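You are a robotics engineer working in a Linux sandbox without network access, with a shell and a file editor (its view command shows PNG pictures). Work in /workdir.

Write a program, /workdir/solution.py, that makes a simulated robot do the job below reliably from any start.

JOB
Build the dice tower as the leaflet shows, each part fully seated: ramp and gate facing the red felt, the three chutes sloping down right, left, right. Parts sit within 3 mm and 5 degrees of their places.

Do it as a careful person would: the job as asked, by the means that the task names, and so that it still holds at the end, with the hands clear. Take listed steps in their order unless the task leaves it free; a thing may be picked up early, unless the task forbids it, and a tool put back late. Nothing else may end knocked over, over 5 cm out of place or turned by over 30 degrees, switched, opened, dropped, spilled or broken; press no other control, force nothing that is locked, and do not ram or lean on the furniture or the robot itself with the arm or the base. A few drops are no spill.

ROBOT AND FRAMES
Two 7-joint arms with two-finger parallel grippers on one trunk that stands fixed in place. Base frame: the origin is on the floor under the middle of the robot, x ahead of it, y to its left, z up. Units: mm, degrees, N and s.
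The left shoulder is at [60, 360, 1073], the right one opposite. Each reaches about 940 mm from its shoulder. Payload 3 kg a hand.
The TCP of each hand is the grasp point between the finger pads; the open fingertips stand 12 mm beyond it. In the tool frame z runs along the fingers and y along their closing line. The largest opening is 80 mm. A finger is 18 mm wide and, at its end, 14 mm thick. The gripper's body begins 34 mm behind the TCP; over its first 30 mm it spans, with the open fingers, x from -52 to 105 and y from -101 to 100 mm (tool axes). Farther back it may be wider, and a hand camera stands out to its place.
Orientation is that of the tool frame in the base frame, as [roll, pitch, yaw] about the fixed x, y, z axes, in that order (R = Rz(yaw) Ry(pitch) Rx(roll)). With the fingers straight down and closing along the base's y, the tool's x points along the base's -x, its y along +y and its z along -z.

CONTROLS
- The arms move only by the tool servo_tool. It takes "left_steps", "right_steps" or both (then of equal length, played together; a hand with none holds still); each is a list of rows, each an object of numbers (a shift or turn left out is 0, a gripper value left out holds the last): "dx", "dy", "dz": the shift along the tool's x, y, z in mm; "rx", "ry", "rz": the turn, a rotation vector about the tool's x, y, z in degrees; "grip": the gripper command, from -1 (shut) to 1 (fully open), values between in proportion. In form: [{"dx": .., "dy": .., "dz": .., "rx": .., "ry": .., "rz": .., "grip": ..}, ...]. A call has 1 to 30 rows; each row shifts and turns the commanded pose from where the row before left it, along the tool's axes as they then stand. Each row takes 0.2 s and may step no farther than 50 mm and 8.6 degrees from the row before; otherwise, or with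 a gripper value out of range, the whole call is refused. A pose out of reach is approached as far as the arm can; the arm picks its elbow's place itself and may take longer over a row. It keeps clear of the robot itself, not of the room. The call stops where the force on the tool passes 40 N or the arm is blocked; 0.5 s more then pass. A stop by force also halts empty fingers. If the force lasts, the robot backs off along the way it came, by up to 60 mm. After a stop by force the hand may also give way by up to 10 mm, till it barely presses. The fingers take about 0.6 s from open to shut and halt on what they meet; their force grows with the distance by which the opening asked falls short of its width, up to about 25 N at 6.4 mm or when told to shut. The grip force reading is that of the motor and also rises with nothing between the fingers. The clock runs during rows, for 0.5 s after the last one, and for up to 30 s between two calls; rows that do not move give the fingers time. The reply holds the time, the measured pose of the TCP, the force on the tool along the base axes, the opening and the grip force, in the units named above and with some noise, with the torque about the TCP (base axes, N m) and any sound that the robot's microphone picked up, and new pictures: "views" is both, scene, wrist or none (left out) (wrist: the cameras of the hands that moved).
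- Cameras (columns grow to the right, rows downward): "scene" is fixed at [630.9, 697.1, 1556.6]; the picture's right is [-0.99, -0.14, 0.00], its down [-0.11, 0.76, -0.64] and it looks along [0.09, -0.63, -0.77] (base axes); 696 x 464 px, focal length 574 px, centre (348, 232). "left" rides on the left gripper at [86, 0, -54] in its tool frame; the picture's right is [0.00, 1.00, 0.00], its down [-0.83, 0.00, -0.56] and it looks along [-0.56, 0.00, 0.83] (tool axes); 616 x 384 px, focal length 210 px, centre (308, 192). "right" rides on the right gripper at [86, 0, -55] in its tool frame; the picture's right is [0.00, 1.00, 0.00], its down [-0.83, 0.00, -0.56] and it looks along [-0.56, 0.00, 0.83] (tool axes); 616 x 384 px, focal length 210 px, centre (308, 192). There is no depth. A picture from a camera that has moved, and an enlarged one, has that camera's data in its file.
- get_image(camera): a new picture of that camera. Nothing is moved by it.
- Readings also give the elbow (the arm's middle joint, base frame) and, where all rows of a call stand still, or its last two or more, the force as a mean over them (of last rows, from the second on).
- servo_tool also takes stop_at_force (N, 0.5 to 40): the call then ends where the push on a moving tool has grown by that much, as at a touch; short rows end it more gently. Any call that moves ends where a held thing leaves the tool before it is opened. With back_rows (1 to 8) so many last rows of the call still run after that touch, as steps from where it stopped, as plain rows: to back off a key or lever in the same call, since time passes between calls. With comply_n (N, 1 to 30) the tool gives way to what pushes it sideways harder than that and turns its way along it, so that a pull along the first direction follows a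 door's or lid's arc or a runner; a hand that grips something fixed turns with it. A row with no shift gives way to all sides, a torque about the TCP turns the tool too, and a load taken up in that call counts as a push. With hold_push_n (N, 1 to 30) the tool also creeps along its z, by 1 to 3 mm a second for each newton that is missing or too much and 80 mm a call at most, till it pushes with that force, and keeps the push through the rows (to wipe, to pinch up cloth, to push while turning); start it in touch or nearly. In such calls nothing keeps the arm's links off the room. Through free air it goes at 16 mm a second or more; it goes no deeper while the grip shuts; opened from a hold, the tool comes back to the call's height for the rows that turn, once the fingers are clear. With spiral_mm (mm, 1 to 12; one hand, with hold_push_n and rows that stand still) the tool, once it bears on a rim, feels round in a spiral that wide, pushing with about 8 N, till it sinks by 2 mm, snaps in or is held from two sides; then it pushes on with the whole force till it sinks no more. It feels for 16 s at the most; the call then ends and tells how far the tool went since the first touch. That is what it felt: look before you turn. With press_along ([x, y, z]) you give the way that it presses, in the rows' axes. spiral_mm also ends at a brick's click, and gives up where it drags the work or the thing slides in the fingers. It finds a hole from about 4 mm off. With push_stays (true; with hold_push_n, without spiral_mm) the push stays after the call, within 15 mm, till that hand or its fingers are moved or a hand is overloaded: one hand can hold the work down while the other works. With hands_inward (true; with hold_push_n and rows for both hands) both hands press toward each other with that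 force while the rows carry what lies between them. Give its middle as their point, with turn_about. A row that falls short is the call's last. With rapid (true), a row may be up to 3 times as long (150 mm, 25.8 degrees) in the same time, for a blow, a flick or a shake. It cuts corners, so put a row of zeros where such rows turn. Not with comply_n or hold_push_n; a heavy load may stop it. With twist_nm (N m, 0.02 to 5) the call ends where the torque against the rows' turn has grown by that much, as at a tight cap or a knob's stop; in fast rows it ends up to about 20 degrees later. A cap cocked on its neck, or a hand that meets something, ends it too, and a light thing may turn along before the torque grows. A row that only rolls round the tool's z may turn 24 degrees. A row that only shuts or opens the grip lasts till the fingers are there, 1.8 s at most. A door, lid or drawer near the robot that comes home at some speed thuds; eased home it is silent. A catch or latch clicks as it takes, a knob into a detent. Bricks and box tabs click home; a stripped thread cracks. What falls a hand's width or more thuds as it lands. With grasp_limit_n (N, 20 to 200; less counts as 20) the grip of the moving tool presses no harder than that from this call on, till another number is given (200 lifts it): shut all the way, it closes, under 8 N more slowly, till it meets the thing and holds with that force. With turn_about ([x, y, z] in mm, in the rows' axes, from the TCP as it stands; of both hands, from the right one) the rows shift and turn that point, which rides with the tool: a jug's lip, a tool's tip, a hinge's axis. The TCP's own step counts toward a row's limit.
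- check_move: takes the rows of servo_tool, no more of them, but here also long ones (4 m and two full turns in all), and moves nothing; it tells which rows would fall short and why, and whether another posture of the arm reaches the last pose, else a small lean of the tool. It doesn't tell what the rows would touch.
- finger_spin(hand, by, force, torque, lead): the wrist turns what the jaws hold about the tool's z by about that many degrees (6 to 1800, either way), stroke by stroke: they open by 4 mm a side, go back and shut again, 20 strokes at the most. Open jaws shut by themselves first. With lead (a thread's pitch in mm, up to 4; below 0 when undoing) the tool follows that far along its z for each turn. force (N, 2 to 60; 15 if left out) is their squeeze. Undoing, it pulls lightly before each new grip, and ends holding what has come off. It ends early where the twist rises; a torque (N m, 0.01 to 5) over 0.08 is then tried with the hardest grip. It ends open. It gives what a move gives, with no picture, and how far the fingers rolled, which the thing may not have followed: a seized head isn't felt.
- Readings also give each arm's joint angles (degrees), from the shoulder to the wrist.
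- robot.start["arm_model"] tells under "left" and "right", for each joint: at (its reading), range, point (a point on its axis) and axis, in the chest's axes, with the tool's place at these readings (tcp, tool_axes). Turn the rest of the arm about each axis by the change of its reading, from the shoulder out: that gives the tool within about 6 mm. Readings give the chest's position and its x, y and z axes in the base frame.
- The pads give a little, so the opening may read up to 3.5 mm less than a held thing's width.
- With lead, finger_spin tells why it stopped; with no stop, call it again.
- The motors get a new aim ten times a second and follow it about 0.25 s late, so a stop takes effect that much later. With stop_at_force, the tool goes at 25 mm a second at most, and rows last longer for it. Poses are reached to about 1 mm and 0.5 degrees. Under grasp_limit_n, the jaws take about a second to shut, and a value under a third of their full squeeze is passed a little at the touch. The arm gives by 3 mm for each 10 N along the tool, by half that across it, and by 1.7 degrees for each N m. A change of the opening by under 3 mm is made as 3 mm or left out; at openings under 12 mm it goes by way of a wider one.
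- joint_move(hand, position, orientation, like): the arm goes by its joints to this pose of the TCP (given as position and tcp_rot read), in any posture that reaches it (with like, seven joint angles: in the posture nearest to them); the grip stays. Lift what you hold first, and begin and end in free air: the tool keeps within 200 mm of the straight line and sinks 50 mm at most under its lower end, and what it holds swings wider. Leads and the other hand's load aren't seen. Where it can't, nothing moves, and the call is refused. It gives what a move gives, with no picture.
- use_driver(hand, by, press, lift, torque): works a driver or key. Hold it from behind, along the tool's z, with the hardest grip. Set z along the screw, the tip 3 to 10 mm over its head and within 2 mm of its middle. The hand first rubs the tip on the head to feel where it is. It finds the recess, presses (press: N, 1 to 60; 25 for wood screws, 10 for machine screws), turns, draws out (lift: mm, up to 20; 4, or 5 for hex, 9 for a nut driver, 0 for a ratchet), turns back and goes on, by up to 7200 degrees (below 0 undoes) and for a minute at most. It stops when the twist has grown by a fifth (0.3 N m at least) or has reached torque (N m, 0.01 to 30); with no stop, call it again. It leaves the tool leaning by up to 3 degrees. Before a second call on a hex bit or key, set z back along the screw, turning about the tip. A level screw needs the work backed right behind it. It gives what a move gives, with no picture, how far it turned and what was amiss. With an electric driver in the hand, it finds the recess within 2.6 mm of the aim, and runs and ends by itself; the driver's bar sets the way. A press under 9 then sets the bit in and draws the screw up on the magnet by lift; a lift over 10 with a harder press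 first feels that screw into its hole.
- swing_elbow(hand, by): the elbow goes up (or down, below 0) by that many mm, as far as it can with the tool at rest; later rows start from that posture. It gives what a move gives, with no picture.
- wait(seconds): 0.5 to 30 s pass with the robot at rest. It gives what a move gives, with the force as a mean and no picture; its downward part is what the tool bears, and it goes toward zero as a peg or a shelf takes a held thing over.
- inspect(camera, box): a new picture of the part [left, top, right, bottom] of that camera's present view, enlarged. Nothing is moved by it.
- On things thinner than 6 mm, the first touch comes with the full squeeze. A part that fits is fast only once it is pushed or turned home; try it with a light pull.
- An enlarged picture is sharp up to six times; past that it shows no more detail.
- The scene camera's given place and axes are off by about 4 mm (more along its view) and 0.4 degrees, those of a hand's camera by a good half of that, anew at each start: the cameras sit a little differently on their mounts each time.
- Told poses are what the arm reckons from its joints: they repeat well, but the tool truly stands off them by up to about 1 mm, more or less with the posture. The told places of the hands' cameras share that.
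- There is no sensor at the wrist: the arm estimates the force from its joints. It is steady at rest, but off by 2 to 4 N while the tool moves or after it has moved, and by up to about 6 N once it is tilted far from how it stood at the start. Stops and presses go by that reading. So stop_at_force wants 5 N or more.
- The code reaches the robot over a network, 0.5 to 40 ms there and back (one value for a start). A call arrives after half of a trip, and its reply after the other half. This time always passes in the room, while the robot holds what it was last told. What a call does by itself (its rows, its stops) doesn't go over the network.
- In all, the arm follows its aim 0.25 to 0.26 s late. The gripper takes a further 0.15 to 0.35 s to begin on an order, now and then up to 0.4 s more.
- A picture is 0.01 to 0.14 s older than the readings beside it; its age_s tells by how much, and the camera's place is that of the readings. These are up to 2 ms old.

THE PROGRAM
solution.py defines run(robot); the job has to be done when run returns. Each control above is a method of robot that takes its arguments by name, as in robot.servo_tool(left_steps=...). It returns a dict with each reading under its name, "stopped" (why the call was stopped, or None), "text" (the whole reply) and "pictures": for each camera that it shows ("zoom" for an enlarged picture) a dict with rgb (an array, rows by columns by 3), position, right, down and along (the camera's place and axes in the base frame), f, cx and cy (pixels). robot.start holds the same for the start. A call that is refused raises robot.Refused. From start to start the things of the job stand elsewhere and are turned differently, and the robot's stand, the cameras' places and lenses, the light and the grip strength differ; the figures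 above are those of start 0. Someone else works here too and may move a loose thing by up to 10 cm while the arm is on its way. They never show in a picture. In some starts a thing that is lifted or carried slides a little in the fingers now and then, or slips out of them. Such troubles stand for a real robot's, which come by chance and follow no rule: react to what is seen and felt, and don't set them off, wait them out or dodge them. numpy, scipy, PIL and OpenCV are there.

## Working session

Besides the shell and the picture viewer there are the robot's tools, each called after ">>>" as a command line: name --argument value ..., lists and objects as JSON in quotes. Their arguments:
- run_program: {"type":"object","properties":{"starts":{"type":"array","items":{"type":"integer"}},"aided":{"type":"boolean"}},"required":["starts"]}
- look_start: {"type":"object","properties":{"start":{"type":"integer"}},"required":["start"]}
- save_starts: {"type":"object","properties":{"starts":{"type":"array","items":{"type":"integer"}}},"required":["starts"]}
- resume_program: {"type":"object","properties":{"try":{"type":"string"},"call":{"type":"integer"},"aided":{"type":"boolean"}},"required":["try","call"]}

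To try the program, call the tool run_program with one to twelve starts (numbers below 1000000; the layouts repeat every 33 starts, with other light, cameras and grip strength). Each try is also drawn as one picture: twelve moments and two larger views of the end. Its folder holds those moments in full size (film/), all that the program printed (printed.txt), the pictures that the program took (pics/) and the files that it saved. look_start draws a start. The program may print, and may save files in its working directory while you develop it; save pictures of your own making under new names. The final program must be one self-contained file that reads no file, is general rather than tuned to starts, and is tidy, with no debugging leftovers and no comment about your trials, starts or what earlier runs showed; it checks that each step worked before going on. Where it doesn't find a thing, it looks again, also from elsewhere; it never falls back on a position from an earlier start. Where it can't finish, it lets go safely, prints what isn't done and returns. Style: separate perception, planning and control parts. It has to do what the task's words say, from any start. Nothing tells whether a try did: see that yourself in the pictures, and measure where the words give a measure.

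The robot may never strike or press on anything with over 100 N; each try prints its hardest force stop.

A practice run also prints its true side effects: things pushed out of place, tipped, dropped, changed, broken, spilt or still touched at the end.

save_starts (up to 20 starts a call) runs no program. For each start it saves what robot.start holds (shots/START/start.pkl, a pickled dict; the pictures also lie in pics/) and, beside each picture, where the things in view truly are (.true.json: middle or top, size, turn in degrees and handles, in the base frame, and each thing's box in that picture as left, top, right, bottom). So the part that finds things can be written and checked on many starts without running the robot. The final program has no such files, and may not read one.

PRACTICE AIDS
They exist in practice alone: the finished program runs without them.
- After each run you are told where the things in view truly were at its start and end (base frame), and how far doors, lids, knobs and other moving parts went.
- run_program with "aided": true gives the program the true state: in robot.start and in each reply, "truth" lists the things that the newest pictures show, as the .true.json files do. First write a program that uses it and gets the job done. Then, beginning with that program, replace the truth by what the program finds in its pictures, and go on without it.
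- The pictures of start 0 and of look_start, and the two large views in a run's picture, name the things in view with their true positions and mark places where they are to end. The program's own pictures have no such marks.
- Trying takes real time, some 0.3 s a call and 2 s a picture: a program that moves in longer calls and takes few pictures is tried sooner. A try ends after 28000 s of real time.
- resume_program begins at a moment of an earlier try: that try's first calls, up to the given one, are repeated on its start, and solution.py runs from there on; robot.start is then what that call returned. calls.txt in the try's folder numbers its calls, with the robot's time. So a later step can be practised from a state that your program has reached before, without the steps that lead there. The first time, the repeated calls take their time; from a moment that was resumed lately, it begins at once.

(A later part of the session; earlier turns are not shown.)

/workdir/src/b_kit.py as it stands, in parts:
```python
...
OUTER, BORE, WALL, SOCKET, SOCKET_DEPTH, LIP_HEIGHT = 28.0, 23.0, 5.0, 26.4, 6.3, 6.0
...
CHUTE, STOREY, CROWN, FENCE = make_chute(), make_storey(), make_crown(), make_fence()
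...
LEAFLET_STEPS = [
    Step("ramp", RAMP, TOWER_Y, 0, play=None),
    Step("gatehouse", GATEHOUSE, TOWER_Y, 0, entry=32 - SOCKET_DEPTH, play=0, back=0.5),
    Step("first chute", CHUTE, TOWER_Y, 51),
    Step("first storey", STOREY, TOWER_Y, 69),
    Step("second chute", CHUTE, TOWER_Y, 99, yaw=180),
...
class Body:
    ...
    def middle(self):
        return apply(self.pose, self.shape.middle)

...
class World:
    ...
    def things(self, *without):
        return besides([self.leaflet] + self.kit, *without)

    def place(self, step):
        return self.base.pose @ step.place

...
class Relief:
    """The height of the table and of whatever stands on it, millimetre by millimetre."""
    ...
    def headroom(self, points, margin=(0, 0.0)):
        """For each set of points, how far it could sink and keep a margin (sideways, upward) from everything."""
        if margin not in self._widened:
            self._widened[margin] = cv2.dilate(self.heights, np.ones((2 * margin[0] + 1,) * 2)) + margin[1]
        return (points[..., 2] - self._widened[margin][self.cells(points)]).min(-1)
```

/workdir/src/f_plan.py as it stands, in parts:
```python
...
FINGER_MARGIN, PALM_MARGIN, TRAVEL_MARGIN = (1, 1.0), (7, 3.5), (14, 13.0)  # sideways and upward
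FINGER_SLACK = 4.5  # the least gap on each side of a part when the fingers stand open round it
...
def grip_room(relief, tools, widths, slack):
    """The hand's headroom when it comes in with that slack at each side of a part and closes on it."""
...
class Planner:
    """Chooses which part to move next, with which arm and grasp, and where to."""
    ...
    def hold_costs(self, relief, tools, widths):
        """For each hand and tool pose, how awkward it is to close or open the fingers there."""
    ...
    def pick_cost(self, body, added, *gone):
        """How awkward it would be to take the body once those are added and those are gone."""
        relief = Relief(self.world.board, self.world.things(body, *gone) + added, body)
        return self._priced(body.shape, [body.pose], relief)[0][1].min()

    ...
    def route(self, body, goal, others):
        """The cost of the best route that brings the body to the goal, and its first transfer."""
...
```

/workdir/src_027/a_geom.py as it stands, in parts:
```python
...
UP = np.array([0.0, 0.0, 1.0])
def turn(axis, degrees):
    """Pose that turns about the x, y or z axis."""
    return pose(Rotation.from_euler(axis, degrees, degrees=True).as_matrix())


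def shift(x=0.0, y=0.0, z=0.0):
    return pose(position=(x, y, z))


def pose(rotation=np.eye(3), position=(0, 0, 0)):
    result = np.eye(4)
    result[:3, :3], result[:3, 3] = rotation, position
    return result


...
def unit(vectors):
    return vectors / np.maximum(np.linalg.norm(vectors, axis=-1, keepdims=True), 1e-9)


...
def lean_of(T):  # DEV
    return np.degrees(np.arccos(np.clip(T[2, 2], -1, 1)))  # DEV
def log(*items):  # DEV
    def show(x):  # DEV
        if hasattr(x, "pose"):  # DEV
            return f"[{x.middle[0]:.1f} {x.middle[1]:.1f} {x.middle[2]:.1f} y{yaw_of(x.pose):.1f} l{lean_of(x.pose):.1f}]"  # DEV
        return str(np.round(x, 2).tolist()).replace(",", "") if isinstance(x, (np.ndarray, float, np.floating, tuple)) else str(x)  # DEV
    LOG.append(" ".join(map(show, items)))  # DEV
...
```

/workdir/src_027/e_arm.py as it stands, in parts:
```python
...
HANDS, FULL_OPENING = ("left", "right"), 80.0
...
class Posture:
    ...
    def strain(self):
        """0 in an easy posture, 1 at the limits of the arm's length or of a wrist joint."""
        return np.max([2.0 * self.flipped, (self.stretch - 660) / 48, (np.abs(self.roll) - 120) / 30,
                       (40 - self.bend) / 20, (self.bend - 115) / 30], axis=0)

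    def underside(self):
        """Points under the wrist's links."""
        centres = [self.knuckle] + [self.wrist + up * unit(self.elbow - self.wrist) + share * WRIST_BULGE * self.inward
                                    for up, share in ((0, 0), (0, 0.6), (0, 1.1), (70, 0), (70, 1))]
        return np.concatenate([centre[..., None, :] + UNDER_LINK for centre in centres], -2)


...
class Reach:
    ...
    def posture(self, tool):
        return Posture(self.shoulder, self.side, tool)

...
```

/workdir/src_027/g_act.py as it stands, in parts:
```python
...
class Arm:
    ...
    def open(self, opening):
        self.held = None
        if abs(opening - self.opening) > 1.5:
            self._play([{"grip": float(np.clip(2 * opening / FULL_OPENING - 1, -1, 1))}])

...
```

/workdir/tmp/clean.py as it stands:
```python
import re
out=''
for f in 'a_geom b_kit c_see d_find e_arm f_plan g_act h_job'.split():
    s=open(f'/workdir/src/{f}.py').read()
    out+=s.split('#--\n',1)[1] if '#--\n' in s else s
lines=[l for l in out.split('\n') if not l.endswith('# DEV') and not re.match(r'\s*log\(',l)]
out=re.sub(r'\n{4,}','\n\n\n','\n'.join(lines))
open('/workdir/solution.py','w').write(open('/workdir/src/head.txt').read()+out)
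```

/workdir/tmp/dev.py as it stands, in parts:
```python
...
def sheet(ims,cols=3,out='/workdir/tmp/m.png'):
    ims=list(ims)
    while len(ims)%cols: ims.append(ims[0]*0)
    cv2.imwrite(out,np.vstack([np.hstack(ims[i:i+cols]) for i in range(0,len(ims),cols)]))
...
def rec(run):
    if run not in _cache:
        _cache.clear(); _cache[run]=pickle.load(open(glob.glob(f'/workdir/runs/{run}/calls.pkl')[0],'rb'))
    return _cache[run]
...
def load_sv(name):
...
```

View /workdir/tmp/m.png

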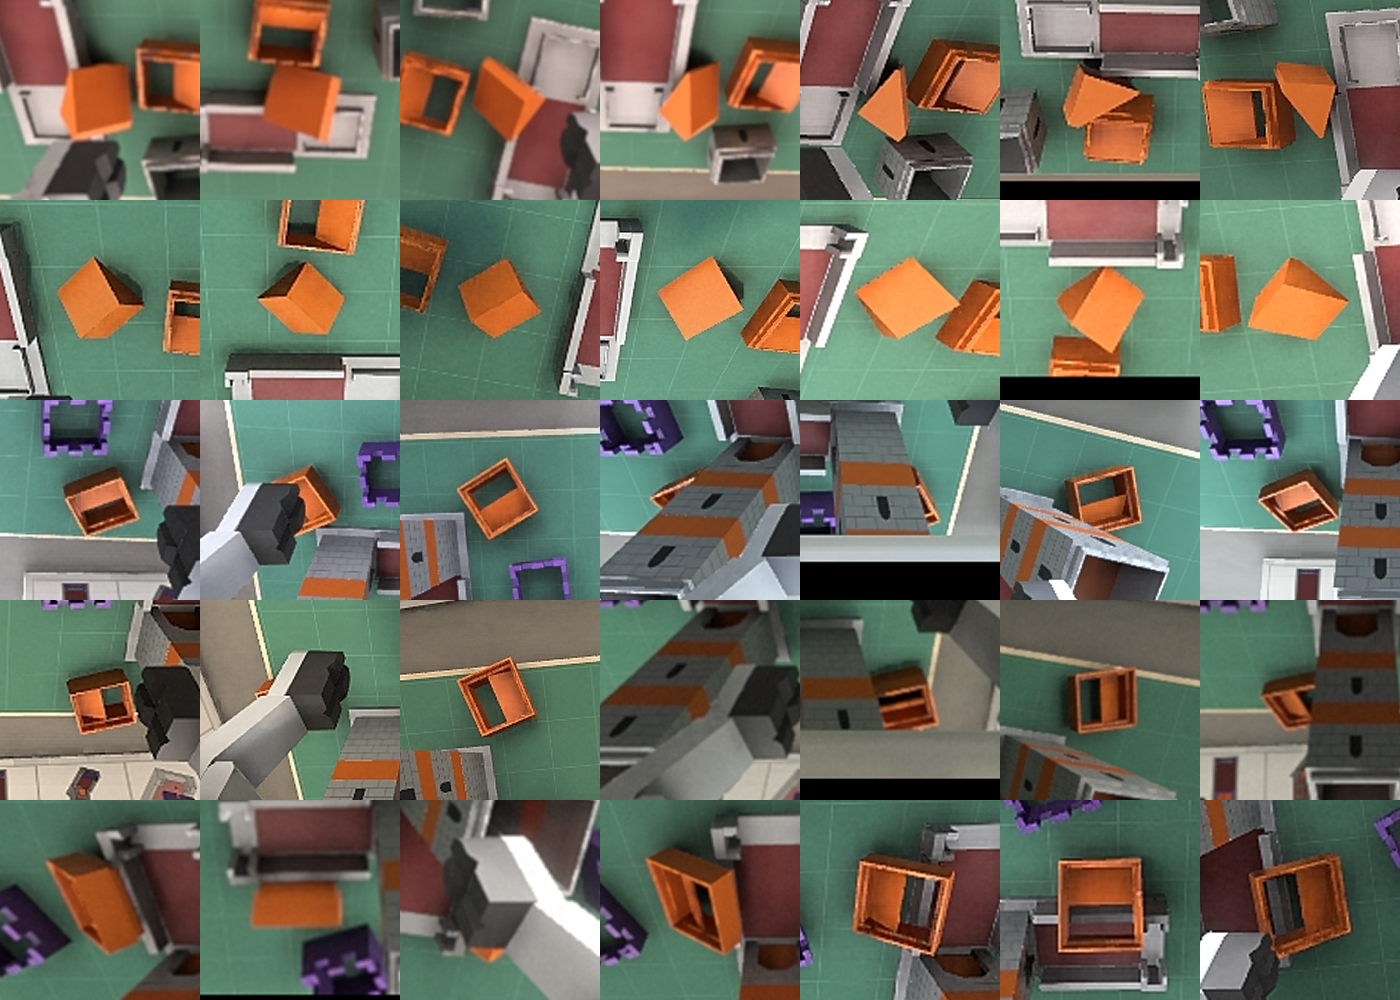

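```bash
cd /workdir/tmp; awk '/^FIRST CHUTE/{c++} c==1' ../runs/032_start135/log.txt | head -34 | cut -c1-190; python - <<'EOF'
from dev import *
import re
L=open('/workdir/runs/032_start135/log.txt').read().split('\n')
a=[i for i,l in enumerate(L) if l.startswith('FIRST CHUTE')][0]; b=[i for i,l in enumerate(L) if l.startswith('TROUBLE')][0]
idx=[int(l.split()[0][1:]) for l in L[a:b] if l.startswith('    #')]
st,calls,snaps=rec('032_start135')
for i in range(idx[-2],idx[-1]+1):
    n,k,r=calls[i]; print(i,n,r.get('left_position'),r.get('left_grip_width'),r.get('left_force'),[(t['centre'],t.get('tilt')) for t in r.get('truth',[]) if 'chute' in t['name'] and t['centre'][2]>800],r['text'][-150:] if 'sound' in r['text'].lower() else '')
sheet([cv2.resize(np.asarray(list(calls[i][2]['pictures'].values())[0]['rgb'],np.uint8)[...,::-1],(500,312)) for i in idx[-3:]],3)
EOF
```

```text
FIRST CHUTE chute [687.0 245.3 763.3 y-162.5 l0.2] left final [0.0 0.0 16.5] lean 0 0 yaw -73 1
   move l 15 [-0.34 -0.96 -0.62 0.01 -0.07 -0.06]  [-0.5 0.5 1.0] 80.0 [14 37 -4 107 3 36 -64]
    #88 get_image
    #89 inspect
  part 0.84 [-0.12 0.19 0.04 0.02 -0.35 -0.02]
  ways chute [0.0 -0.11 -0.18 -0.12] [0.0 -1.8 -2.97 -1.95]
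   move l 12 [0.22 -0.33 0.35 0.02 0.19 0.06]  [-2.5 -0.4 1.7] 76.0 [14 42 -3 105 4 33 -64]
   shut 55.4 24.9 
   move l 8 [0.6 0.2 0.4 0.0 0.0 0.0]  [-1.6 0.0 -0.1] 55.4 [13 38 -3 107 3 36 -64]
    #93 inspect
  in hand 0.74 0.98 1 [0.01 0.08 0.36 0.06 -0.17 0.06]
   move l 17 [-1.16 -0.5 0.14 -0.27 -0.28 -0.48]  [-0.8 -2.3 -1.7] 55.4 [32 53 -14 70 14 59 16]
    #96 inspect
  in hand 0.64 0.93 1 [0.12 -0.06 0.02 0.17 0.07 -0.01]
  tower 0.66 [0.12 1.71 -0.53 -0.0 -0.02 -0.18]
   move l 12 [0.12 0.59 -0.04 0.05 0.04 0.11]  [-1.5 0.6 -1.8] 55.4 [31 56 -14 68 14 57 17]
    #98 inspect
  in hand 0.66 0.96 1 [0.04 -0.11 0.05 0.11 0.06 0.04]
  tower 0.53 [-0.23 -0.41 -0.04 0.02 -0.03 0.05]
   move l 10 [0.03 -0.36 0.84 -0.08 0.11 0.02]  [0.1 1.4 0.9] 55.4 [31 57 -14 68 14 56 17]
  seat [0 0] [0.38 -0.01 0.04] 0.02 0.13
   move l 9 [-0.4 -0.2 -0.18 0.0 -0.1 -0.0]  [-1.3 0.5 0.9] 76.6 [32 53 -14 69 13 59 17]
    #102 inspect
  tower 0.69 [-0.06 0.11 -0.28 0.01 -0.07 -0.04]
  part 0.25 [0.75 0.22 2.8 -3.47 0.62 3.68]
TROUBLE the chute is not where it should be
   move l 5 [0.1 0.0 -0.04 -0.0 0.1 0.0]  [-0.7 1.3 1.6] 76.6 [32 52 -14 69 13 61 17]
   move l 12 [0.62 0.28 0.23 0.2 -0.2 -0.33]  [-0.8 -1.2 0.5] 80.0 [30 16 -22 113 8 60 4]
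    #108 get_image
   move l 15 [0.79 0.03 0.25 0.1 0.19 0.15]  [-1.3 2.5 -0.1] 80.0 [21 27 -15 101 -10 56 -76]
    #111 get_image
   move l 13 [-0.74 0.06 0.44 0.03 -0.2 -0.1]  [-1.8 1.0 -0.3] 80.0 [13 30 1 101 -23 27 -138]
    #114 get_image
   move l 25 [-0.02 0.28 0.39 -0.1 0.0 -0.03]  [-2.3 -0.5 0.1] 80.0 [54 25 -28 115 8 30 23]
98 inspect None None None [([762.0, 74.0, 827.0], 0)] 
99 servo_tool [762.6, 72.9, 824.2] 55.4 [0.1, 1.4, 0.9] [([762.0, 72.0, 817.0], 0)] 
100 servo_tool [762.4, 73.2, 823.3] 76.6 [-0.3, 2.0, -1.4] [([763.0, 81.0, 820.0], 7)] 
101 servo_tool [762.0, 73.0, 863.1] 76.6 [-1.3, 0.5, 0.9] [([763.0, 81.0, 820.0], 7)] 
102 inspect None None None [([763.0, 81.0, 820.0], 7)] 
```

View /workdir/tmp/m.png

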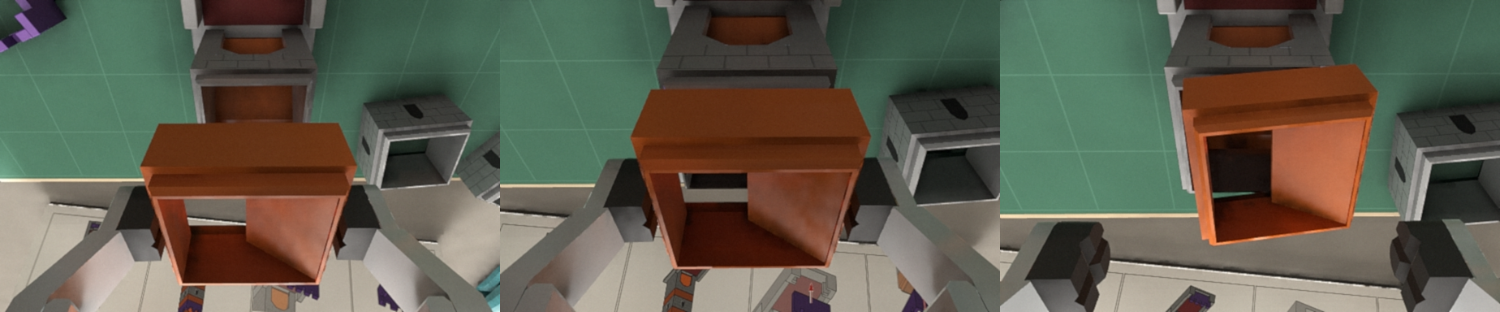

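```bash
cd /workdir/tmp; cat > v12.py <<'EOF'
from dev import *
from f_plan import *
for run,k,c in (('032_start140',3,(799,-1)),('032_start141',2,(836,38))):
    st=rec(run)[0]
    w,P,t=load_sv(f'../sv2/{run}_{k}')
    print([(b.shape.name,b.middle.round().tolist(),round(lean_of(b.pose))) for b in w.loose], w.leaflet.middle.round(), w.leaflet.top)
    pl=Planner(st,w)
    b=min(w.loose,key=lambda b:np.linalg.norm(b.middle[:2]-c))
    print('pick',pl.pick_cost(b,[]),'without others',pl.pick_cost(b,[],*w.loose),'without leaflet',pl.pick_cost(b,[],w.leaflet),'lower tower',[round(pl.pick_cost(b,[],*w.built[-n:]),1) for n in (1,2,3,4)])
    g=pl.grasps[CHUTE]; tools=b.pose@g.poses; relief=Relief(w.board,w.things(b),b)
    lean=np.degrees(np.arccos(np.clip(-tools[:,2,2],-1,1))); ok=(lean<67)&(abs(tools[:,2,1])<.55)
    room=grip_room(relief,tools,g.widths,FINGER_SLACK)>0
    for h in HANDS:
        p=pl.reaches[h].posture(tools); s=p.strain<1; u=relief.headroom(p.underside(),TRAVEL_MARGIN)>0
        print(h,ok.sum(),'room',(ok&room).sum(),'strain',(ok&s).sum(),'room&strain',(ok&room&s).sum(),'all',(ok&room&s&u).sum(), 'best strain with room',p.strain[ok&room].min().round(2), 'best underside',relief.headroom(p.underside(),TRAVEL_MARGIN)[ok&room&s].max(initial=-99).round(1))
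    t0=time.time(); print(pl.route(b,w.place(LEAFLET_STEPS[len(w.built)]),w.things(b)),time.time()-t0)
EOF
python v12.py
```

```text
[('fence', [814.0, 328.0, 763.0], 0), ('crown', [707.0, -33.0, 762.0], 0), ('chute', [799.0, -1.0, 760.0], 180)] [1018.  138.  886.] 1034.3452346784168
pick inf without others inf without leaflet inf lower tower [np.float64(inf), np.float64(inf), np.float64(inf), np.float64(inf)]
left 762 room 23 strain 203 room&strain 0 all 0 best strain with room 1.86 best underside -99.0
right 762 room 23 strain 48 room&strain 0 all 0 best strain with room 1.65 best underside -99.0
(inf, None) 0.11367630958557129
[('fence', [560.0, 232.0, 762.0], 1), ('crown', [691.0, -2.0, 761.0], 0), ('chute', [836.0, 39.0, 759.0], 178)] [1024.   93.  885.] 1033.374109249287
pick inf without others inf without leaflet inf lower tower [np.float64(inf), np.float64(inf), np.float64(inf), np.float64(inf)]
left 762 room 50 strain 153 room&strain 0 all 0 best strain with room 2.34 best underside -99.0
right 762 room 50 strain 12 room&strain 0 all 0 best strain with room 2.57 best underside -99.0
(inf, None) 0.11023402214050293
```

```bash
cd /workdir/tmp; cat mc2.py; cat > v13.py <<'EOF'
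from dev import *
from f_plan import *
for run,k,c in (('032_start140',3,(799,-1)),('032_start141',2,(836,38))):
    st=rec(run)[0]
    w,P,t=load_sv(f'../sv2/{run}_{k}')
    pl=Planner(st,w)
    b=min(w.loose,key=lambda b:np.linalg.norm(b.middle[:2]-c))
    g=pl.grasps[CHUTE]; relief=Relief(w.board,w.things(b),b)
    for roll in (0,-12,12,-20,20):
        row=[]
        for yaw in (0,-15,15,-25,25,-35,35):
            tools=shift(*b.middle)@turn('z',yaw)@shift(*-b.middle)@b.pose@g.poses
            ax=np.cross(tools[:,:3,1],UP); R=Rotation.from_rotvec(unit(ax)*np.radians(roll)).as_matrix(); tools[:,:3,:3]=R@tools[:,:3,:3]
            row.append((pl.hold_costs(relief,tools,np.where(g.widths==WALL,5,g.widths+abs(yaw)/2.5))+g.costs/2).min())
        print(run,roll,np.round(row,1))
EOF
python v13.py
```

```text
# drops that settle on or by the base and tower
import sys
from mc import *
def settle(shape,R,T,rng):
    cog=shape.core.mean(0); rim=shape.edges[shape.hull.outside(shape.edges)>-.1]; pts=np.vstack([shape.corners,rim])-cog
    rot=T[:3,:3]; xy=apply(T,cog)[:2]
    for sp in np.geomspace(3,.3,70):
        sc=rng.normal(0,sp,(40,5))*[.35,.35,1,1,.3]; sc[0]=0
        rs=Rotation.from_rotvec(sc[:,2:],degrees=True).as_matrix()@rot; m=np.c_[xy+sc[:,:2],np.zeros(40)]
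        z=-R.headroom(pts@rs.transpose(0,2,1)+m[:,None]); i=(z+.5*np.hypot(*sc[:,:2].T)).argmin(); rot,xy,h=rs[i],m[i,:2],z[i]
    return pose(rot,np.r_[xy,h]-rot@cog)
def case2(seed):
    rng=np.random.default_rng(seed); key=rng.choice([k for k in sorted(W) if k!=57]); run,st,s=W[key]; w=world(s); k=rng.integers(9)
    for step in LEAFLET_STEPS[:k]:
        c=[x for x in w.loose if x.shape is step.shape]; x=c[rng.integers(len(c))]; x.pose=w.place(step); w.adopt_seated()
    step=LEAFLET_STEPS[k]; c=[x for x in w.loose if x.shape is step.shape]; body=c[rng.integers(len(c))]
    R=Relief(w.board,w.things(body)); rests=body.shape.rests(); up=[r for r in rests if r[2,2]>.9]
    for _ in range(50):
        p=apply(w.base.pose,[rng.uniform(-90,90),rng.uniform(-90,90),0])
        rest=up[0] if rng.random()<.4 else rests[rng.integers(len(rests))]
        T=settle(body.shape,R,shift(*p)@turn('z',rng.uniform(0,360))@rest,rng); b=Body(body.shape,T)
        if b.bottom<w.board.top+20 and not any(o.bears(b) for o in w.loose if o is not body): break
    body.pose=T
    return key,st,w,k,body
if __name__=='__main__':
    a=sys.argv[2:]; seeds=range(*map(int,a[0].split(':'))) if ':' in a[0] else map(int,a); n=bad=0; t=time.time()
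    for seed in seeds:
        key,st,w,k,body=case2(seed); T=body.pose.copy(); n+=1
        ok,out=play(st,w,k,min(9,k+1+sum(s.shape is body.shape for s in LEAFLET_STEPS[k+1:])*2))
        if not ok or ':' not in a[0]: bad+=not ok; print(seed,'ok' if ok else 'FAIL',key,'k',k,body.shape.name,apply(inverse(w.base.pose),apply(T,body.shape.middle)).round(),'up',T[2,:3].round(1),'built',len(w.built),*out[-4:],flush=True)
    print(n,bad,'%.0fs'%(time.time()-t))
032_start140 0 [ inf  inf  inf 11.5  9.6  7.3  4.9]
032_start140 -12 [ 8.7  8.5 10.4  9.7 12.7 11.7 10. ]
032_start140 12 [inf inf inf inf 8.6 inf 9.5]
032_start140 -20 [inf inf inf inf inf inf inf]
032_start140 20 [inf inf inf inf inf inf inf]
032_start141 0 [inf inf inf inf inf inf inf]
032_start141 -12 [inf inf inf inf inf inf inf]
032_start141 12 [inf inf inf inf inf inf inf]
032_start141 -20 [inf inf inf inf inf inf inf]
032_start141 20 [inf inf inf inf inf inf inf]
```

```bash
cd /workdir/tmp; python clean.py; cd /workdir; wc solution.py; awk 'length>120' solution.py | wc -l; grep -n "DEV\|log(\|truth\|pickle\|open(" solution.py | head
```

```text
  2025  11780 102779 solution.py
0
564:        """log(red / green) and log(blue / green) of each pixel."""
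565:        logs = np.log(cv2.GaussianBlur(np.float32(self.rgb), (0, 0), 0.8) + 12)
1642:    def open(self, opening):
1865:            arm.open(FULL_OPENING)
1945:        arm.open(opening)
1958:        arm.open(opening)
2015:        arm.open(roomy_opening(relief, arm.tool, arm.width))
```

```bash
cd /workdir; sed -n 1,520p solution.py
```

```text
"""Builds the dice tower of the leaflet: ramp, gatehouse, three chutes with storeys between, crown and fence.

Perception fits models of the kit to the pictures of the hands' cameras. Planning chooses an arm, a grasp
and, if need be, a stop on the way for each part. Control carries that out, checks each step by sight
and by feel, and looks round afresh whenever something is not as believed.
"""
import itertools

import cv2
import numpy as np
from scipy import ndimage
from scipy.linalg import block_diag
from scipy.spatial import ConvexHull
from scipy.spatial.transform import Rotation, Slerp

# ======================================================================================
# Geometry: poses are 4 x 4 matrices in mm, angles are in degrees
# ======================================================================================

UP = np.array([0.0, 0.0, 1.0])


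def turn(axis, degrees):
    """Pose that turns about the x, y or z axis."""
    return pose(Rotation.from_euler(axis, degrees, degrees=True).as_matrix())


def shift(x=0.0, y=0.0, z=0.0):
    return pose(position=(x, y, z))


def pose(rotation=np.eye(3), position=(0, 0, 0)):
    result = np.eye(4)
    result[:3, :3], result[:3, 3] = rotation, position
    return result


def inverse(T):
    return np.linalg.inv(T)


def apply(T, points):
    return np.asarray(points, float) @ T[:3, :3].T + T[:3, 3]


def nudged(T, twist):
    """T shifted by twist[:3] and turned about its own origin by twist[3:] (radians)."""
    return pose((Rotation.from_rotvec(twist[3:]) * Rotation.from_matrix(T[:3, :3])).as_matrix(), T[:3, 3] + twist[:3])


def twist_between(A, B):
    """The twist for which nudged(A, twist) is B."""
    return np.r_[B[:3, 3] - A[:3, 3], Rotation.from_matrix(B[:3, :3] @ A[:3, :3].T).as_rotvec()]


def gap(A, B):
    """Distance and angle between two poses."""
    twist = twist_between(A, B)
    return np.linalg.norm(twist[:3]), np.degrees(np.linalg.norm(twist[3:]))


def joined(legs):
    """One string of poses from legs that are poses or strings of poses."""
    return np.concatenate([np.reshape(leg, (-1, 4, 4)) for leg in legs])


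def evenly(way, step, step_turn):
    """Poses along a way after its first, none more than so many mm and degrees from the one before."""
    steps = np.cumsum([0] + [max(*np.divide(gap(A, B), (step, step_turn)), 1e-6) for A, B in zip(way, way[1:])])
    marks = np.linspace(0, steps[-1], int(steps[-1]) + 2)[1:]
    rotations = Slerp(steps, Rotation.from_matrix(way[:, :3, :3]))(marks).as_matrix()
    positions = np.transpose([np.interp(marks, steps, way[:, axis, 3]) for axis in range(3)])
    return list(map(pose, rotations, positions))


def yaw_of(T):
    return np.degrees(np.arctan2(T[1, 0] - T[0, 1], T[0, 0] + T[1, 1]))


def levelled(T):
    return shift(*T[:3, 3]) @ turn("z", yaw_of(T))


def unit(vectors):
    return vectors / np.maximum(np.linalg.norm(vectors, axis=-1, keepdims=True), 1e-9)


def wrap(degrees):
    return (degrees + 180) % 360 - 180


# ======================================================================================
# The kit: every thing is a union of convex blocks. Its origin is the middle of its
# underside; seen from the felt, x points right and y away.
# ======================================================================================

def box(x, y, z):
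    return np.array(list(itertools.product(x, y, z)), float)


def bar(section, x):
    """A (y, z) section drawn out along x."""
    return np.array([(end, y, z) for end in x for y, z in section], float)


def mirrored(block):
    return [block, block * [-1, 1, 1]]


def around(block, quarters=range(4)):
    return [apply(turn("z", 90 * quarter), block) for quarter in quarters]


class Blocks:
    """Convex blocks that points and rays can be tested against."""

    def __init__(self, blocks):
        self.blocks = blocks
        self.faces = [np.unique(ConvexHull(block).equations.round(5) + 0.0, axis=0) for block in blocks]
        most = max(len(faces) for faces in self.faces)
        self.planes = np.array([np.resize(faces, (most, 4)) for faces in self.faces], np.float32)
        corners = np.vstack(blocks)
        self.corners = corners[ConvexHull(corners).vertices]
        self.middle = (corners.min(0) + corners.max(0)) / 2
        self.size = np.ptp(corners, axis=0)
        self.radius = np.linalg.norm(corners - self.middle, axis=1).max()

    def outside(self, points):
        """Roughly how far points lie outside; below zero inside."""
        return (np.tensordot(points, self.planes[..., :3], (-1, -1)) + self.planes[..., 3]).max(-1).min(-1)

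    def cast(self, origin, rays):
        """Distance, surface normal and block number where each ray first hits."""
        slope = np.tensordot(self.planes[..., :3], rays.astype(np.float32), (-1, -1))
        slope[np.abs(slope) < 1e-7] = 1e-7
        reach = -(self.planes[..., :3] @ origin + self.planes[..., 3]).astype(np.float32)[..., None] / slope
        entries = np.where(slope < 0, reach, -np.inf)
        entry = entries.max(1)
        entry[(entry >= np.where(slope > 0, reach, np.inf).min(1)) | (entry <= 0)] = np.inf
        block, ray = entry.argmin(0), np.arange(len(rays))
        return entry[block, ray], self.planes[block, entries[block, :, ray].argmax(1), :3], block


class Shape(Blocks):
    """A thing's blocks, with points along its edges, inside it (core) and just round it (halo).

    colour: one name, or one for each block. folds: how many turns about z leave it the same.
    pinches: (closing axis, middle of the pads, width, cost) of the ways in which it may be held.
    """

    def __init__(self, name, colour, blocks, folds=1, pinches=(), spacing=2.5):
        super().__init__(blocks)
        self.name, self.folds, self.pinches = name, folds, pinches
        self.paint = [colour] * len(blocks) if isinstance(colour, str) else colour
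        self.colour = self.paint[0]
        self.edges, self.tangents = self._edge_points(spacing)
        self.twins = [turn("z", 360 / folds * k) for k in range(folds)]
        self.hull = Blocks([self.corners])
        cloud = self.middle + np.random.default_rng(0).uniform(-1, 1, (6000, 3)) * (self.size / 2 + 8)
        rim = self.edges[self.hull.outside(self.edges) > -0.1]
        self.feet = np.vstack([self.corners, rim[::len(rim) // 80 + 1]])
        self.core = cloud[self.outside(cloud) < -1][:200]
        self.halo = cloud[np.abs(self.hull.outside(cloud) - 5) < 3][:200]

    def _edge_points(self, spacing):
        points, tangents = [], []
        for block, faces in zip(self.blocks, self.faces):
            on_face = np.abs(block @ faces[:, :3].T + faces[:, 3]) < 0.01
            for i, j in itertools.combinations(range(len(block)), 2):
                length = np.linalg.norm(block[j] - block[i])
                if (on_face[i] & on_face[j]).sum() >= 2 and length > 3:
                    count = max(int(length / spacing), 1)
                    points += [block[i] + (block[j] - block[i]) * (k + 0.5) / count for k in range(count)]
                    tangents += [(block[j] - block[i]) / length] * count
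        points, tangents = np.array(points), np.array(tangents)
        across = unit(np.cross(tangents, [0.31, 0.57, 0.76]))
        angles = np.linspace(0, 2 * np.pi, 48, endpoint=False)
        filled = np.mean([self.outside(points + 0.1 * (np.cos(a) * across + np.sin(a) * np.cross(tangents, across)))
                          < 1e-3 for a in angles], axis=0)
        crease = np.flatnonzero((np.abs(filled - 0.5) > 0.05) & (filled < 0.95))
        crease = crease[np.unique(points[crease].round(1), axis=0, return_index=True)[1]]
        return points[crease], tangents[crease]

    def rests(self, tipping=5):
        """Its poses on a level top, middle over the origin, that bear a tilt of so many degrees."""
        poses, weight = {}, self.core.mean(0)
        for *normal, offset in self.hull.faces[0]:
            lying = pose(Rotation.align_vectors([-UP], [normal])[0].as_matrix())
            lying = shift(*-apply(lying, self.middle)[:2], -offset) @ lying
            corners, centre = apply(lying, self.corners), apply(lying, weight)
            sides = ConvexHull(corners[corners[:, 2] < 0.05, :2]).equations
            if -(sides @ [*centre[:2], 1]).max() > centre[2] * np.tan(np.radians(tipping)):
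                poses[max(tuple((twin[:3, :3] @ normal).round(1)) for twin in self.twins)] = lying
        return list(poses.values())


OUTER, BORE, WALL, SOCKET, SOCKET_DEPTH, LIP_HEIGHT = 28.0, 23.0, 5.0, 26.4, 6.3, 6.0
FLOOR, TOWER_Y, SLOT_Y, SLOT_TOP = 4.2, 47.4, -72.95, 21.5
BOARD_SIZE = (550.0, 320.0, 9.0)
LOW_RING_PINCHES = {13: 0, 16: 0.7, 7: 1.5, 21: 5, -2: 8, 26: 10}


def lip(z):
    """One side of the chamfered lip that the next ring slips over."""
    section = [(BORE, 0), (25.3, 0), (25.3, LIP_HEIGHT - 1.9), (24.05, LIP_HEIGHT), (BORE, LIP_HEIGHT)]
    return np.array([(side * y, y, z + rise) for side in (-1, 1) for y, rise in section])


def walls(height, quarters=range(4)):
    return (around(box((-OUTER, OUTER), (BORE, OUTER), (SOCKET_DEPTH, height)), quarters)
            + around(box((-OUTER, OUTER), (SOCKET, OUTER), (0, SOCKET_DEPTH)), quarters))


def ring_pinches(costs):
    """Pinches across a ring at these heights, each with its cost."""
    return [(axis, np.r_[np.roll([0, aside], axis), z], 2 * OUTER, cost + abs(aside) / 8)
            for axis in (0, 1) for z, cost in costs.items() for aside in (0, -12, 12)]


def wall_pinches(*heights):
    """Pinches with one finger inside a ring: a last resort for one that has fallen into a tight spot."""
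    return [(axis, np.r_[np.roll([side * (BORE + WALL / 2), 0], axis), z], WALL, 24)
            for axis in (0, 1) for side in (-1, 1) for z in heights]


def make_base():
    blocks = [box((-36.9, 36.9), (-82.4, 82.4), (0.2, FLOOR - 0.2))]
    blocks += mirrored(box((29.6, 36.9), (-63.4, 14.05), (2, 18.95)))
    blocks += mirrored(box((29.6, 36.9), (-82.4, -63.4), (2, 20.9)))
    for side in (-1, 1):
        jamb = [(4.35, 2), (9.45, 2), (9.45, SLOT_TOP), (5.95, SLOT_TOP), (4.35, SLOT_TOP - 2.1)]
        blocks += mirrored(bar([(SLOT_Y + side * y, z) for y, z in jamb], (22, 29.6)))
    stub = lip(FLOOR) * [1, -1, 1]
    stub[:5, 0] = 16.9
    for block in around(lip(FLOOR), (0, 1, 3)) + mirrored(stub):
        block[block[:, 2] == FLOOR, 2] -= 0.2
        blocks.append(block + [0, TOWER_Y, 0])
    felt = box((-29, 29), (-64.4, 17.3), (FLOOR - 0.2, FLOOR + 0.3))
    return Shape("base", ["grey"] * len(blocks) + ["red"], blocks + [felt], spacing=3)


def make_gatehouse():
    front = (-OUTER, -BORE)
    blocks = walls(51, (0, 1, 3)) + around(lip(51)) + [box((-17, 17), front, (36, 51))]
    blocks += mirrored(box((17, OUTER), front, (SOCKET_DEPTH, 51)))
    blocks += mirrored(box((17, OUTER), (-OUTER, -SOCKET), (0, SOCKET_DEPTH)))
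    blocks += mirrored(np.array([(x, y, z) for y in front for x, z in ((17, 28), (17, 36), (7, 36))]))
    pinches = [pinch for pinch in ring_pinches({42: 0, 33: 0.7, 14: 2.5}) if pinch[0] == 0 or pinch[1][2] > 40]
    return Shape("gatehouse", "grey", blocks, 1, pinches + wall_pinches(45))


def make_chute():
    slope = bar([(BORE, 23.1), (-1.1, 8.9), (-1.1, 7.5), (BORE, 7.5)], (-BORE, BORE))
    blocks = walls(18) + around(lip(18)) + around(slope, [1])
    return Shape("chute", "orange", blocks, 1, ring_pinches(LOW_RING_PINCHES) + wall_pinches(10, 15))


def make_crown():
    blocks = walls(18)
    for span in ((-OUTER, -16.1), (-5.9, 5.9), (16.1, OUTER)):
        blocks += around(box(span, (BORE, OUTER), (18, 26)))
    return Shape("crown", "purple", blocks, 4, ring_pinches(LOW_RING_PINCHES) + wall_pinches(10, 17))


def make_storey():
    pinches = ring_pinches({18: 0, 11: 1.5, 27: 3, 4: 4}) + wall_pinches(10, 24)
    return Shape("storey", "grey", walls(30) + around(lip(30)), 4, pinches)


def make_fence():
    blocks = [np.vstack([box((-29, 29), (-4, 4), (1.2, 21.9)), box((-27.8, 27.8), (-2.8, 2.8), [0])])]
    for span in ((3.05, 13), (19.1, 29)):
        blocks += mirrored(box(span, (-4, 4), (21.9, 28.8)))
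    pinches = [(0, (0, y, z), 58.0, max(z - 27, 0) / 3 + abs(y) / 4)
               for z in (16, 23, 28, 30) for y in (0, -7, 7, -8.5, 8.5)]
    return Shape("fence", "purple", blocks, 2, pinches + [(1, (x, 0, 16), 8.0, 1) for x in (0, -15, 15)], spacing=2)


def make_ramp():
    wedge = bar([(-22.5, 0), (22.5, 0), (22.5, 32), (15, 32), (-22.5, 1.9)], (-22.5, 22.5))
    pinches = [(0, (0, y, z), 45.0, 0.7 * rank)
               for rank, (y, z) in enumerate(((10, 17.5), (12, 20), (8, 12), (12, 13), (0, 9), (15, 26)))]
    pinches += [(0, (0, 15, 32), 45.0, 14)] + [(2, (x, y, 16), 32.0, 2) for x in (-12, 0, 12) for y in (10, 14)]
    return Shape("ramp", "orange", [wedge], 1, pinches, spacing=1.5)


def make_board():
    half_x, half_y, thickness = BOARD_SIZE[0] / 2, BOARD_SIZE[1] / 2, BOARD_SIZE[2]
    mat = box((6.2 - half_x, half_x - 6.2), (6.2 - half_y, half_y - 6.2), (-0.3, 0))
    return Shape("board", "green", [mat], 2, spacing=thickness)


BASE, BOARD, RAMP, GATEHOUSE = make_base(), make_board(), make_ramp(), make_gatehouse()
CHUTE, STOREY, CROWN, FENCE = make_chute(), make_storey(), make_crown(), make_fence()
FELT, TRAY_WALLS = Blocks(BASE.blocks[-1:]), Blocks(BASE.blocks[1:-1])


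class Step:
    """One step of the leaflet: a part and its place on the base.

    entry: how deep it slides in. guided: below what height over its place it can't go astray any more.
    back: how far it is aimed behind its place.
    play: by how many mm and degrees it may be aimed off the part below; None if it goes on the base alone.
    """

    def __init__(self, label, shape, y, z, entry=LIP_HEIGHT, guided=LIP_HEIGHT - 1.5, yaw=0, play=0.6, back=0.0):
        self.label, self.shape, self.place = label, shape, shift(0, y, FLOOR + z) @ turn("z", yaw)
        self.entry, self.guided, self.play, self.back = entry, guided, play, back


LEAFLET_STEPS = [
    Step("ramp", RAMP, TOWER_Y, 0, play=None),
    Step("gatehouse", GATEHOUSE, TOWER_Y, 0, entry=32 - SOCKET_DEPTH, play=0, back=0.5),
    Step("first chute", CHUTE, TOWER_Y, 51),
    Step("first storey", STOREY, TOWER_Y, 69),
    Step("second chute", CHUTE, TOWER_Y, 99, yaw=180),
    Step("second storey", STOREY, TOWER_Y, 117),
    Step("third chute", CHUTE, TOWER_Y, 147),
    Step("crown", CROWN, TOWER_Y, 165),
    Step("fence", FENCE, SLOT_Y, 0, entry=SLOT_TOP - FLOOR, guided=11, play=None),
]


class Body:
    """A shape at a pose in the robot's base frame."""

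    def __init__(self, shape, where):
        self.shape, self.pose = shape, where
        self.support = 0.0  # summed over all looks, how well this pose and each look-alike were borne out

    @property
    def middle(self):
        return apply(self.pose, self.shape.middle)

    @property
    def top(self):
        return apply(self.pose, self.shape.corners)[:, 2].max()

    @property
    def bottom(self):
        return apply(self.pose, self.shape.corners)[:, 2].min()

    def cast(self, origin, rays):
        distance, normal, block = self.shape.cast(apply(inverse(self.pose), origin), rays @ self.pose[:3, :3])
        return distance, normal @ self.pose[:3, :3].T, block

    def bears(self, other):
        """Whether the other body lies on this one."""
        sunk = apply(inverse(self.pose) @ shift(z=-5) @ other.pose, other.shape.feet)
        return other.middle[2] > self.middle[2] + 3 and self.shape.hull.outside(sunk).min() < -1.5

    def hides(self, origin, points):
        """Which points lie behind this body, seen from the origin."""
        rays = unit(points - origin)
        near = np.linalg.norm(np.cross(rays, self.middle - origin), axis=1) < self.shape.radius
        hidden = np.zeros(len(points), bool)
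        if near.any():
            hidden[near] = self.cast(origin, rays[near])[0] < np.linalg.norm(points[near] - origin, axis=1) - 1
        return hidden


def besides(bodies, *left_out):
    return [body for body in bodies if body is not None and body not in left_out]


# The hand, in the tool frame, as boxes ((x), (y), (z)). A finger's y counts from its pad.
FINGER = [((-9, 9), (0, 15), (-5.5, 10.5)), ((-6, 6), (0, 15), (10.5, 12.5)),
          ((-10, 10), (8, 22), (-14, -5.5)), ((-10.5, 10.5), (11, 26.5), (-34, -14))]
PALM = [((-18, 18), (-103, 103), (-45, -34)), ((-24, 24), (-104, 104), (-70, -45)),
        ((-31, 31), (-104, 104), (-110, -70)), ((-52, -28), (-17, 17), (-81, -42)),
        ((74, 110), (-14, 14), (-82, -46)), ((28, 80), (-8, 8), (-98, -62)),
        ((-48, 48), (-100, 100), (-150, -110))]
PAD_MIDDLE = 3.5
LENS = pose([[0, -0.8266, -0.5628], [1, 0, 0], [0, -0.5628, 0.8266]], (85.7, 0, -54.6))


def hand_boxes(opening):
    """The corners of the fingers' boxes, then of the palm's."""
    finger = [box(*spans) + [0, opening / 2, 0] for spans in FINGER]
    return finger + [block * [1, -1, 1] for block in finger] + [box(*spans) for spans in PALM]


def drawn_out(tools, distance):
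    """The tool moved the steepest way in which its fingers can slide off what is between them."""
    drawn = tools.copy()
    drawn[..., :3, 3] += distance * unit(UP - tools[..., :3, 1] * tools[..., 2:3, 1])
    return drawn


# ======================================================================================
# What is known of the table
# ======================================================================================

class World:
    """The board, the leaflet, the base with the parts built on it, and the loose parts."""

    def __init__(self, board):
        self.board, self.leaflet, self.base = board, None, None
        self.built, self.loose = [], []

    @property
    def tower(self):
        """The base and what is built on it, topmost first."""
        return besides(self.built[::-1] + [self.base])

    @property
    def kit(self):
        return self.tower + self.loose

    @property
    def height(self):
        return max(body.top for body in self.tower)

    def things(self, *without):
        return besides([self.leaflet] + self.kit, *without)

    def place(self, step):
        return self.base.pose @ step.place

    def offset(self, body, step):
        """The body's pose relative to its place in that step."""
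        offsets = [inverse(self.place(step)) @ body.pose @ twin for twin in body.shape.twins]
        return max(offsets, key=np.trace)

    def aim(self, step):
        """Where the next part is to go: as near to its place as the part below allows."""
        if step.play is None:
            return self.place(step)
        below = LEAFLET_STEPS[len(self.built) - 1]
        offset = below.place @ self.offset(self.built[-1], below) @ inverse(below.place)
        astray = np.r_[(apply(offset, step.place[:3, 3]) - step.place[:3, 3])[:2], yaw_of(offset)]
        x, y, yaw = astray - astray.clip(-step.play, step.play)
        return self.base.pose @ shift(x, y + step.back) @ step.place @ turn("z", yaw)

    def adopt_seated(self):
        """Counts as built the loose parts that sit in their places, in the leaflet's order."""
        for step in LEAFLET_STEPS[len(self.built):]:
            for body in self.loose:
                offset = self.offset(body, step)
                if (body.shape is step.shape and np.hypot(*offset[:2, 3]) < 2.7 and abs(offset[2, 3]) < 1.6
                        and gap(offset, np.eye(4))[1] < 4):
                    body.pose = self.place(step) @ shift(*offset[:2, 3]) @ turn("z", yaw_of(offset))
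                    self.loose.remove(body)
                    self.built.append(body)
                    break
            else:
                return

    def beyond(self, points):
        """How far points lie outside the board, seen from above; below zero inside."""
        return (np.abs(apply(inverse(self.board.pose), points)[..., :2]) - np.array(BOARD_SIZE[:2]) / 2).max(-1)


class Relief:
    """The height of the table and of whatever stands on it, millimetre by millimetre."""

    HALF = np.array([500, 600])

    def __init__(self, board, bodies, covered=None):
        """What the body `covered` would cover is left out: the hand that holds it can't touch that."""
        self.low, table = board.pose[:2, 3] - self.HALF, board.pose[2, 3] - BOARD_SIZE[2]
        self.heights = np.full(2 * self.HALF, table, np.float32)
        blocks = [apply(board.pose, box(*[(-size / 2, size / 2) for size in BOARD_SIZE[:2]], [0]))]
        blocks += [apply(body.pose, block) for body in bodies for block in body.shape.blocks]
        for block in sorted(blocks, key=lambda block: block[:, 2].max()):
            self._paint(block, max(block[:, 2].max(), table))
        if covered is not None:
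            self._paint(apply(covered.pose, covered.shape.corners), table)
        self._widened = {}

    def _paint(self, corners, height):
        outline = cv2.convexHull(((corners[:, :2] - self.low)[:, ::-1] * 16).round().astype(np.int32))
        cv2.fillConvexPoly(self.heights, outline, float(height), shift=4)

    def cells(self, points):
        cells = (points[..., :2] - self.low + 0.5).astype(int).clip(0, 2 * self.HALF - 1)
        return cells[..., 0], cells[..., 1]

    def headroom(self, points, margin=(0, 0.0)):
        """For each set of points, how far it could sink and keep a margin (sideways, upward) from everything."""
        if margin not in self._widened:
            self._widened[margin] = cv2.dilate(self.heights, np.ones((2 * margin[0] + 1,) * 2)) + margin[1]
        return (points[..., 2] - self._widened[margin][self.cells(points)]).min(-1)


# ======================================================================================
# Perception: pictures
# ======================================================================================

MAT_CHROMA, ROOM_CHROMA = np.array([-0.38, -0.16]), np.array([0.03, -0.06])  # in neutral light


def soft(value, width):
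    """Near 1 where the value is above zero, near 0 below."""
    return 0.5 + 0.5 * np.tanh(value / width)


class Camera:
    """What has been learnt of a camera: the error of its told place and its colour cast."""

    def __init__(self):
        self.mount = np.eye(4)
        self.cast = np.zeros(2)
        self.table = ROOM_CHROMA


class Picture:
    """A picture, its camera's pose and the robot's hand in it."""

    def __init__(self, data, camera, tool=None, opening=0.0):
        right = unit(np.asarray(data["right"], float))
        along = unit(data["along"] - right * (right @ data["along"]))
        position = data["position"] if tool is None else apply(tool, LENS[:3, 3])
        self.told = pose(np.c_[right, np.cross(along, right), along], position)
        self.camera, self.tool = camera, tool
        self.focal, self.centre = float(data["f"]), np.array([data["cx"], data["cy"]]) - 0.5
        self.rgb = np.asarray(data["rgb"], np.uint8)
        self.size = np.array(self.rgb.shape[1::-1])
        self.tone = cv2.GaussianBlur(np.sqrt(np.float32(self.rgb) + 8) / 6, (0, 0), 0.6)
        self.hand = None
```

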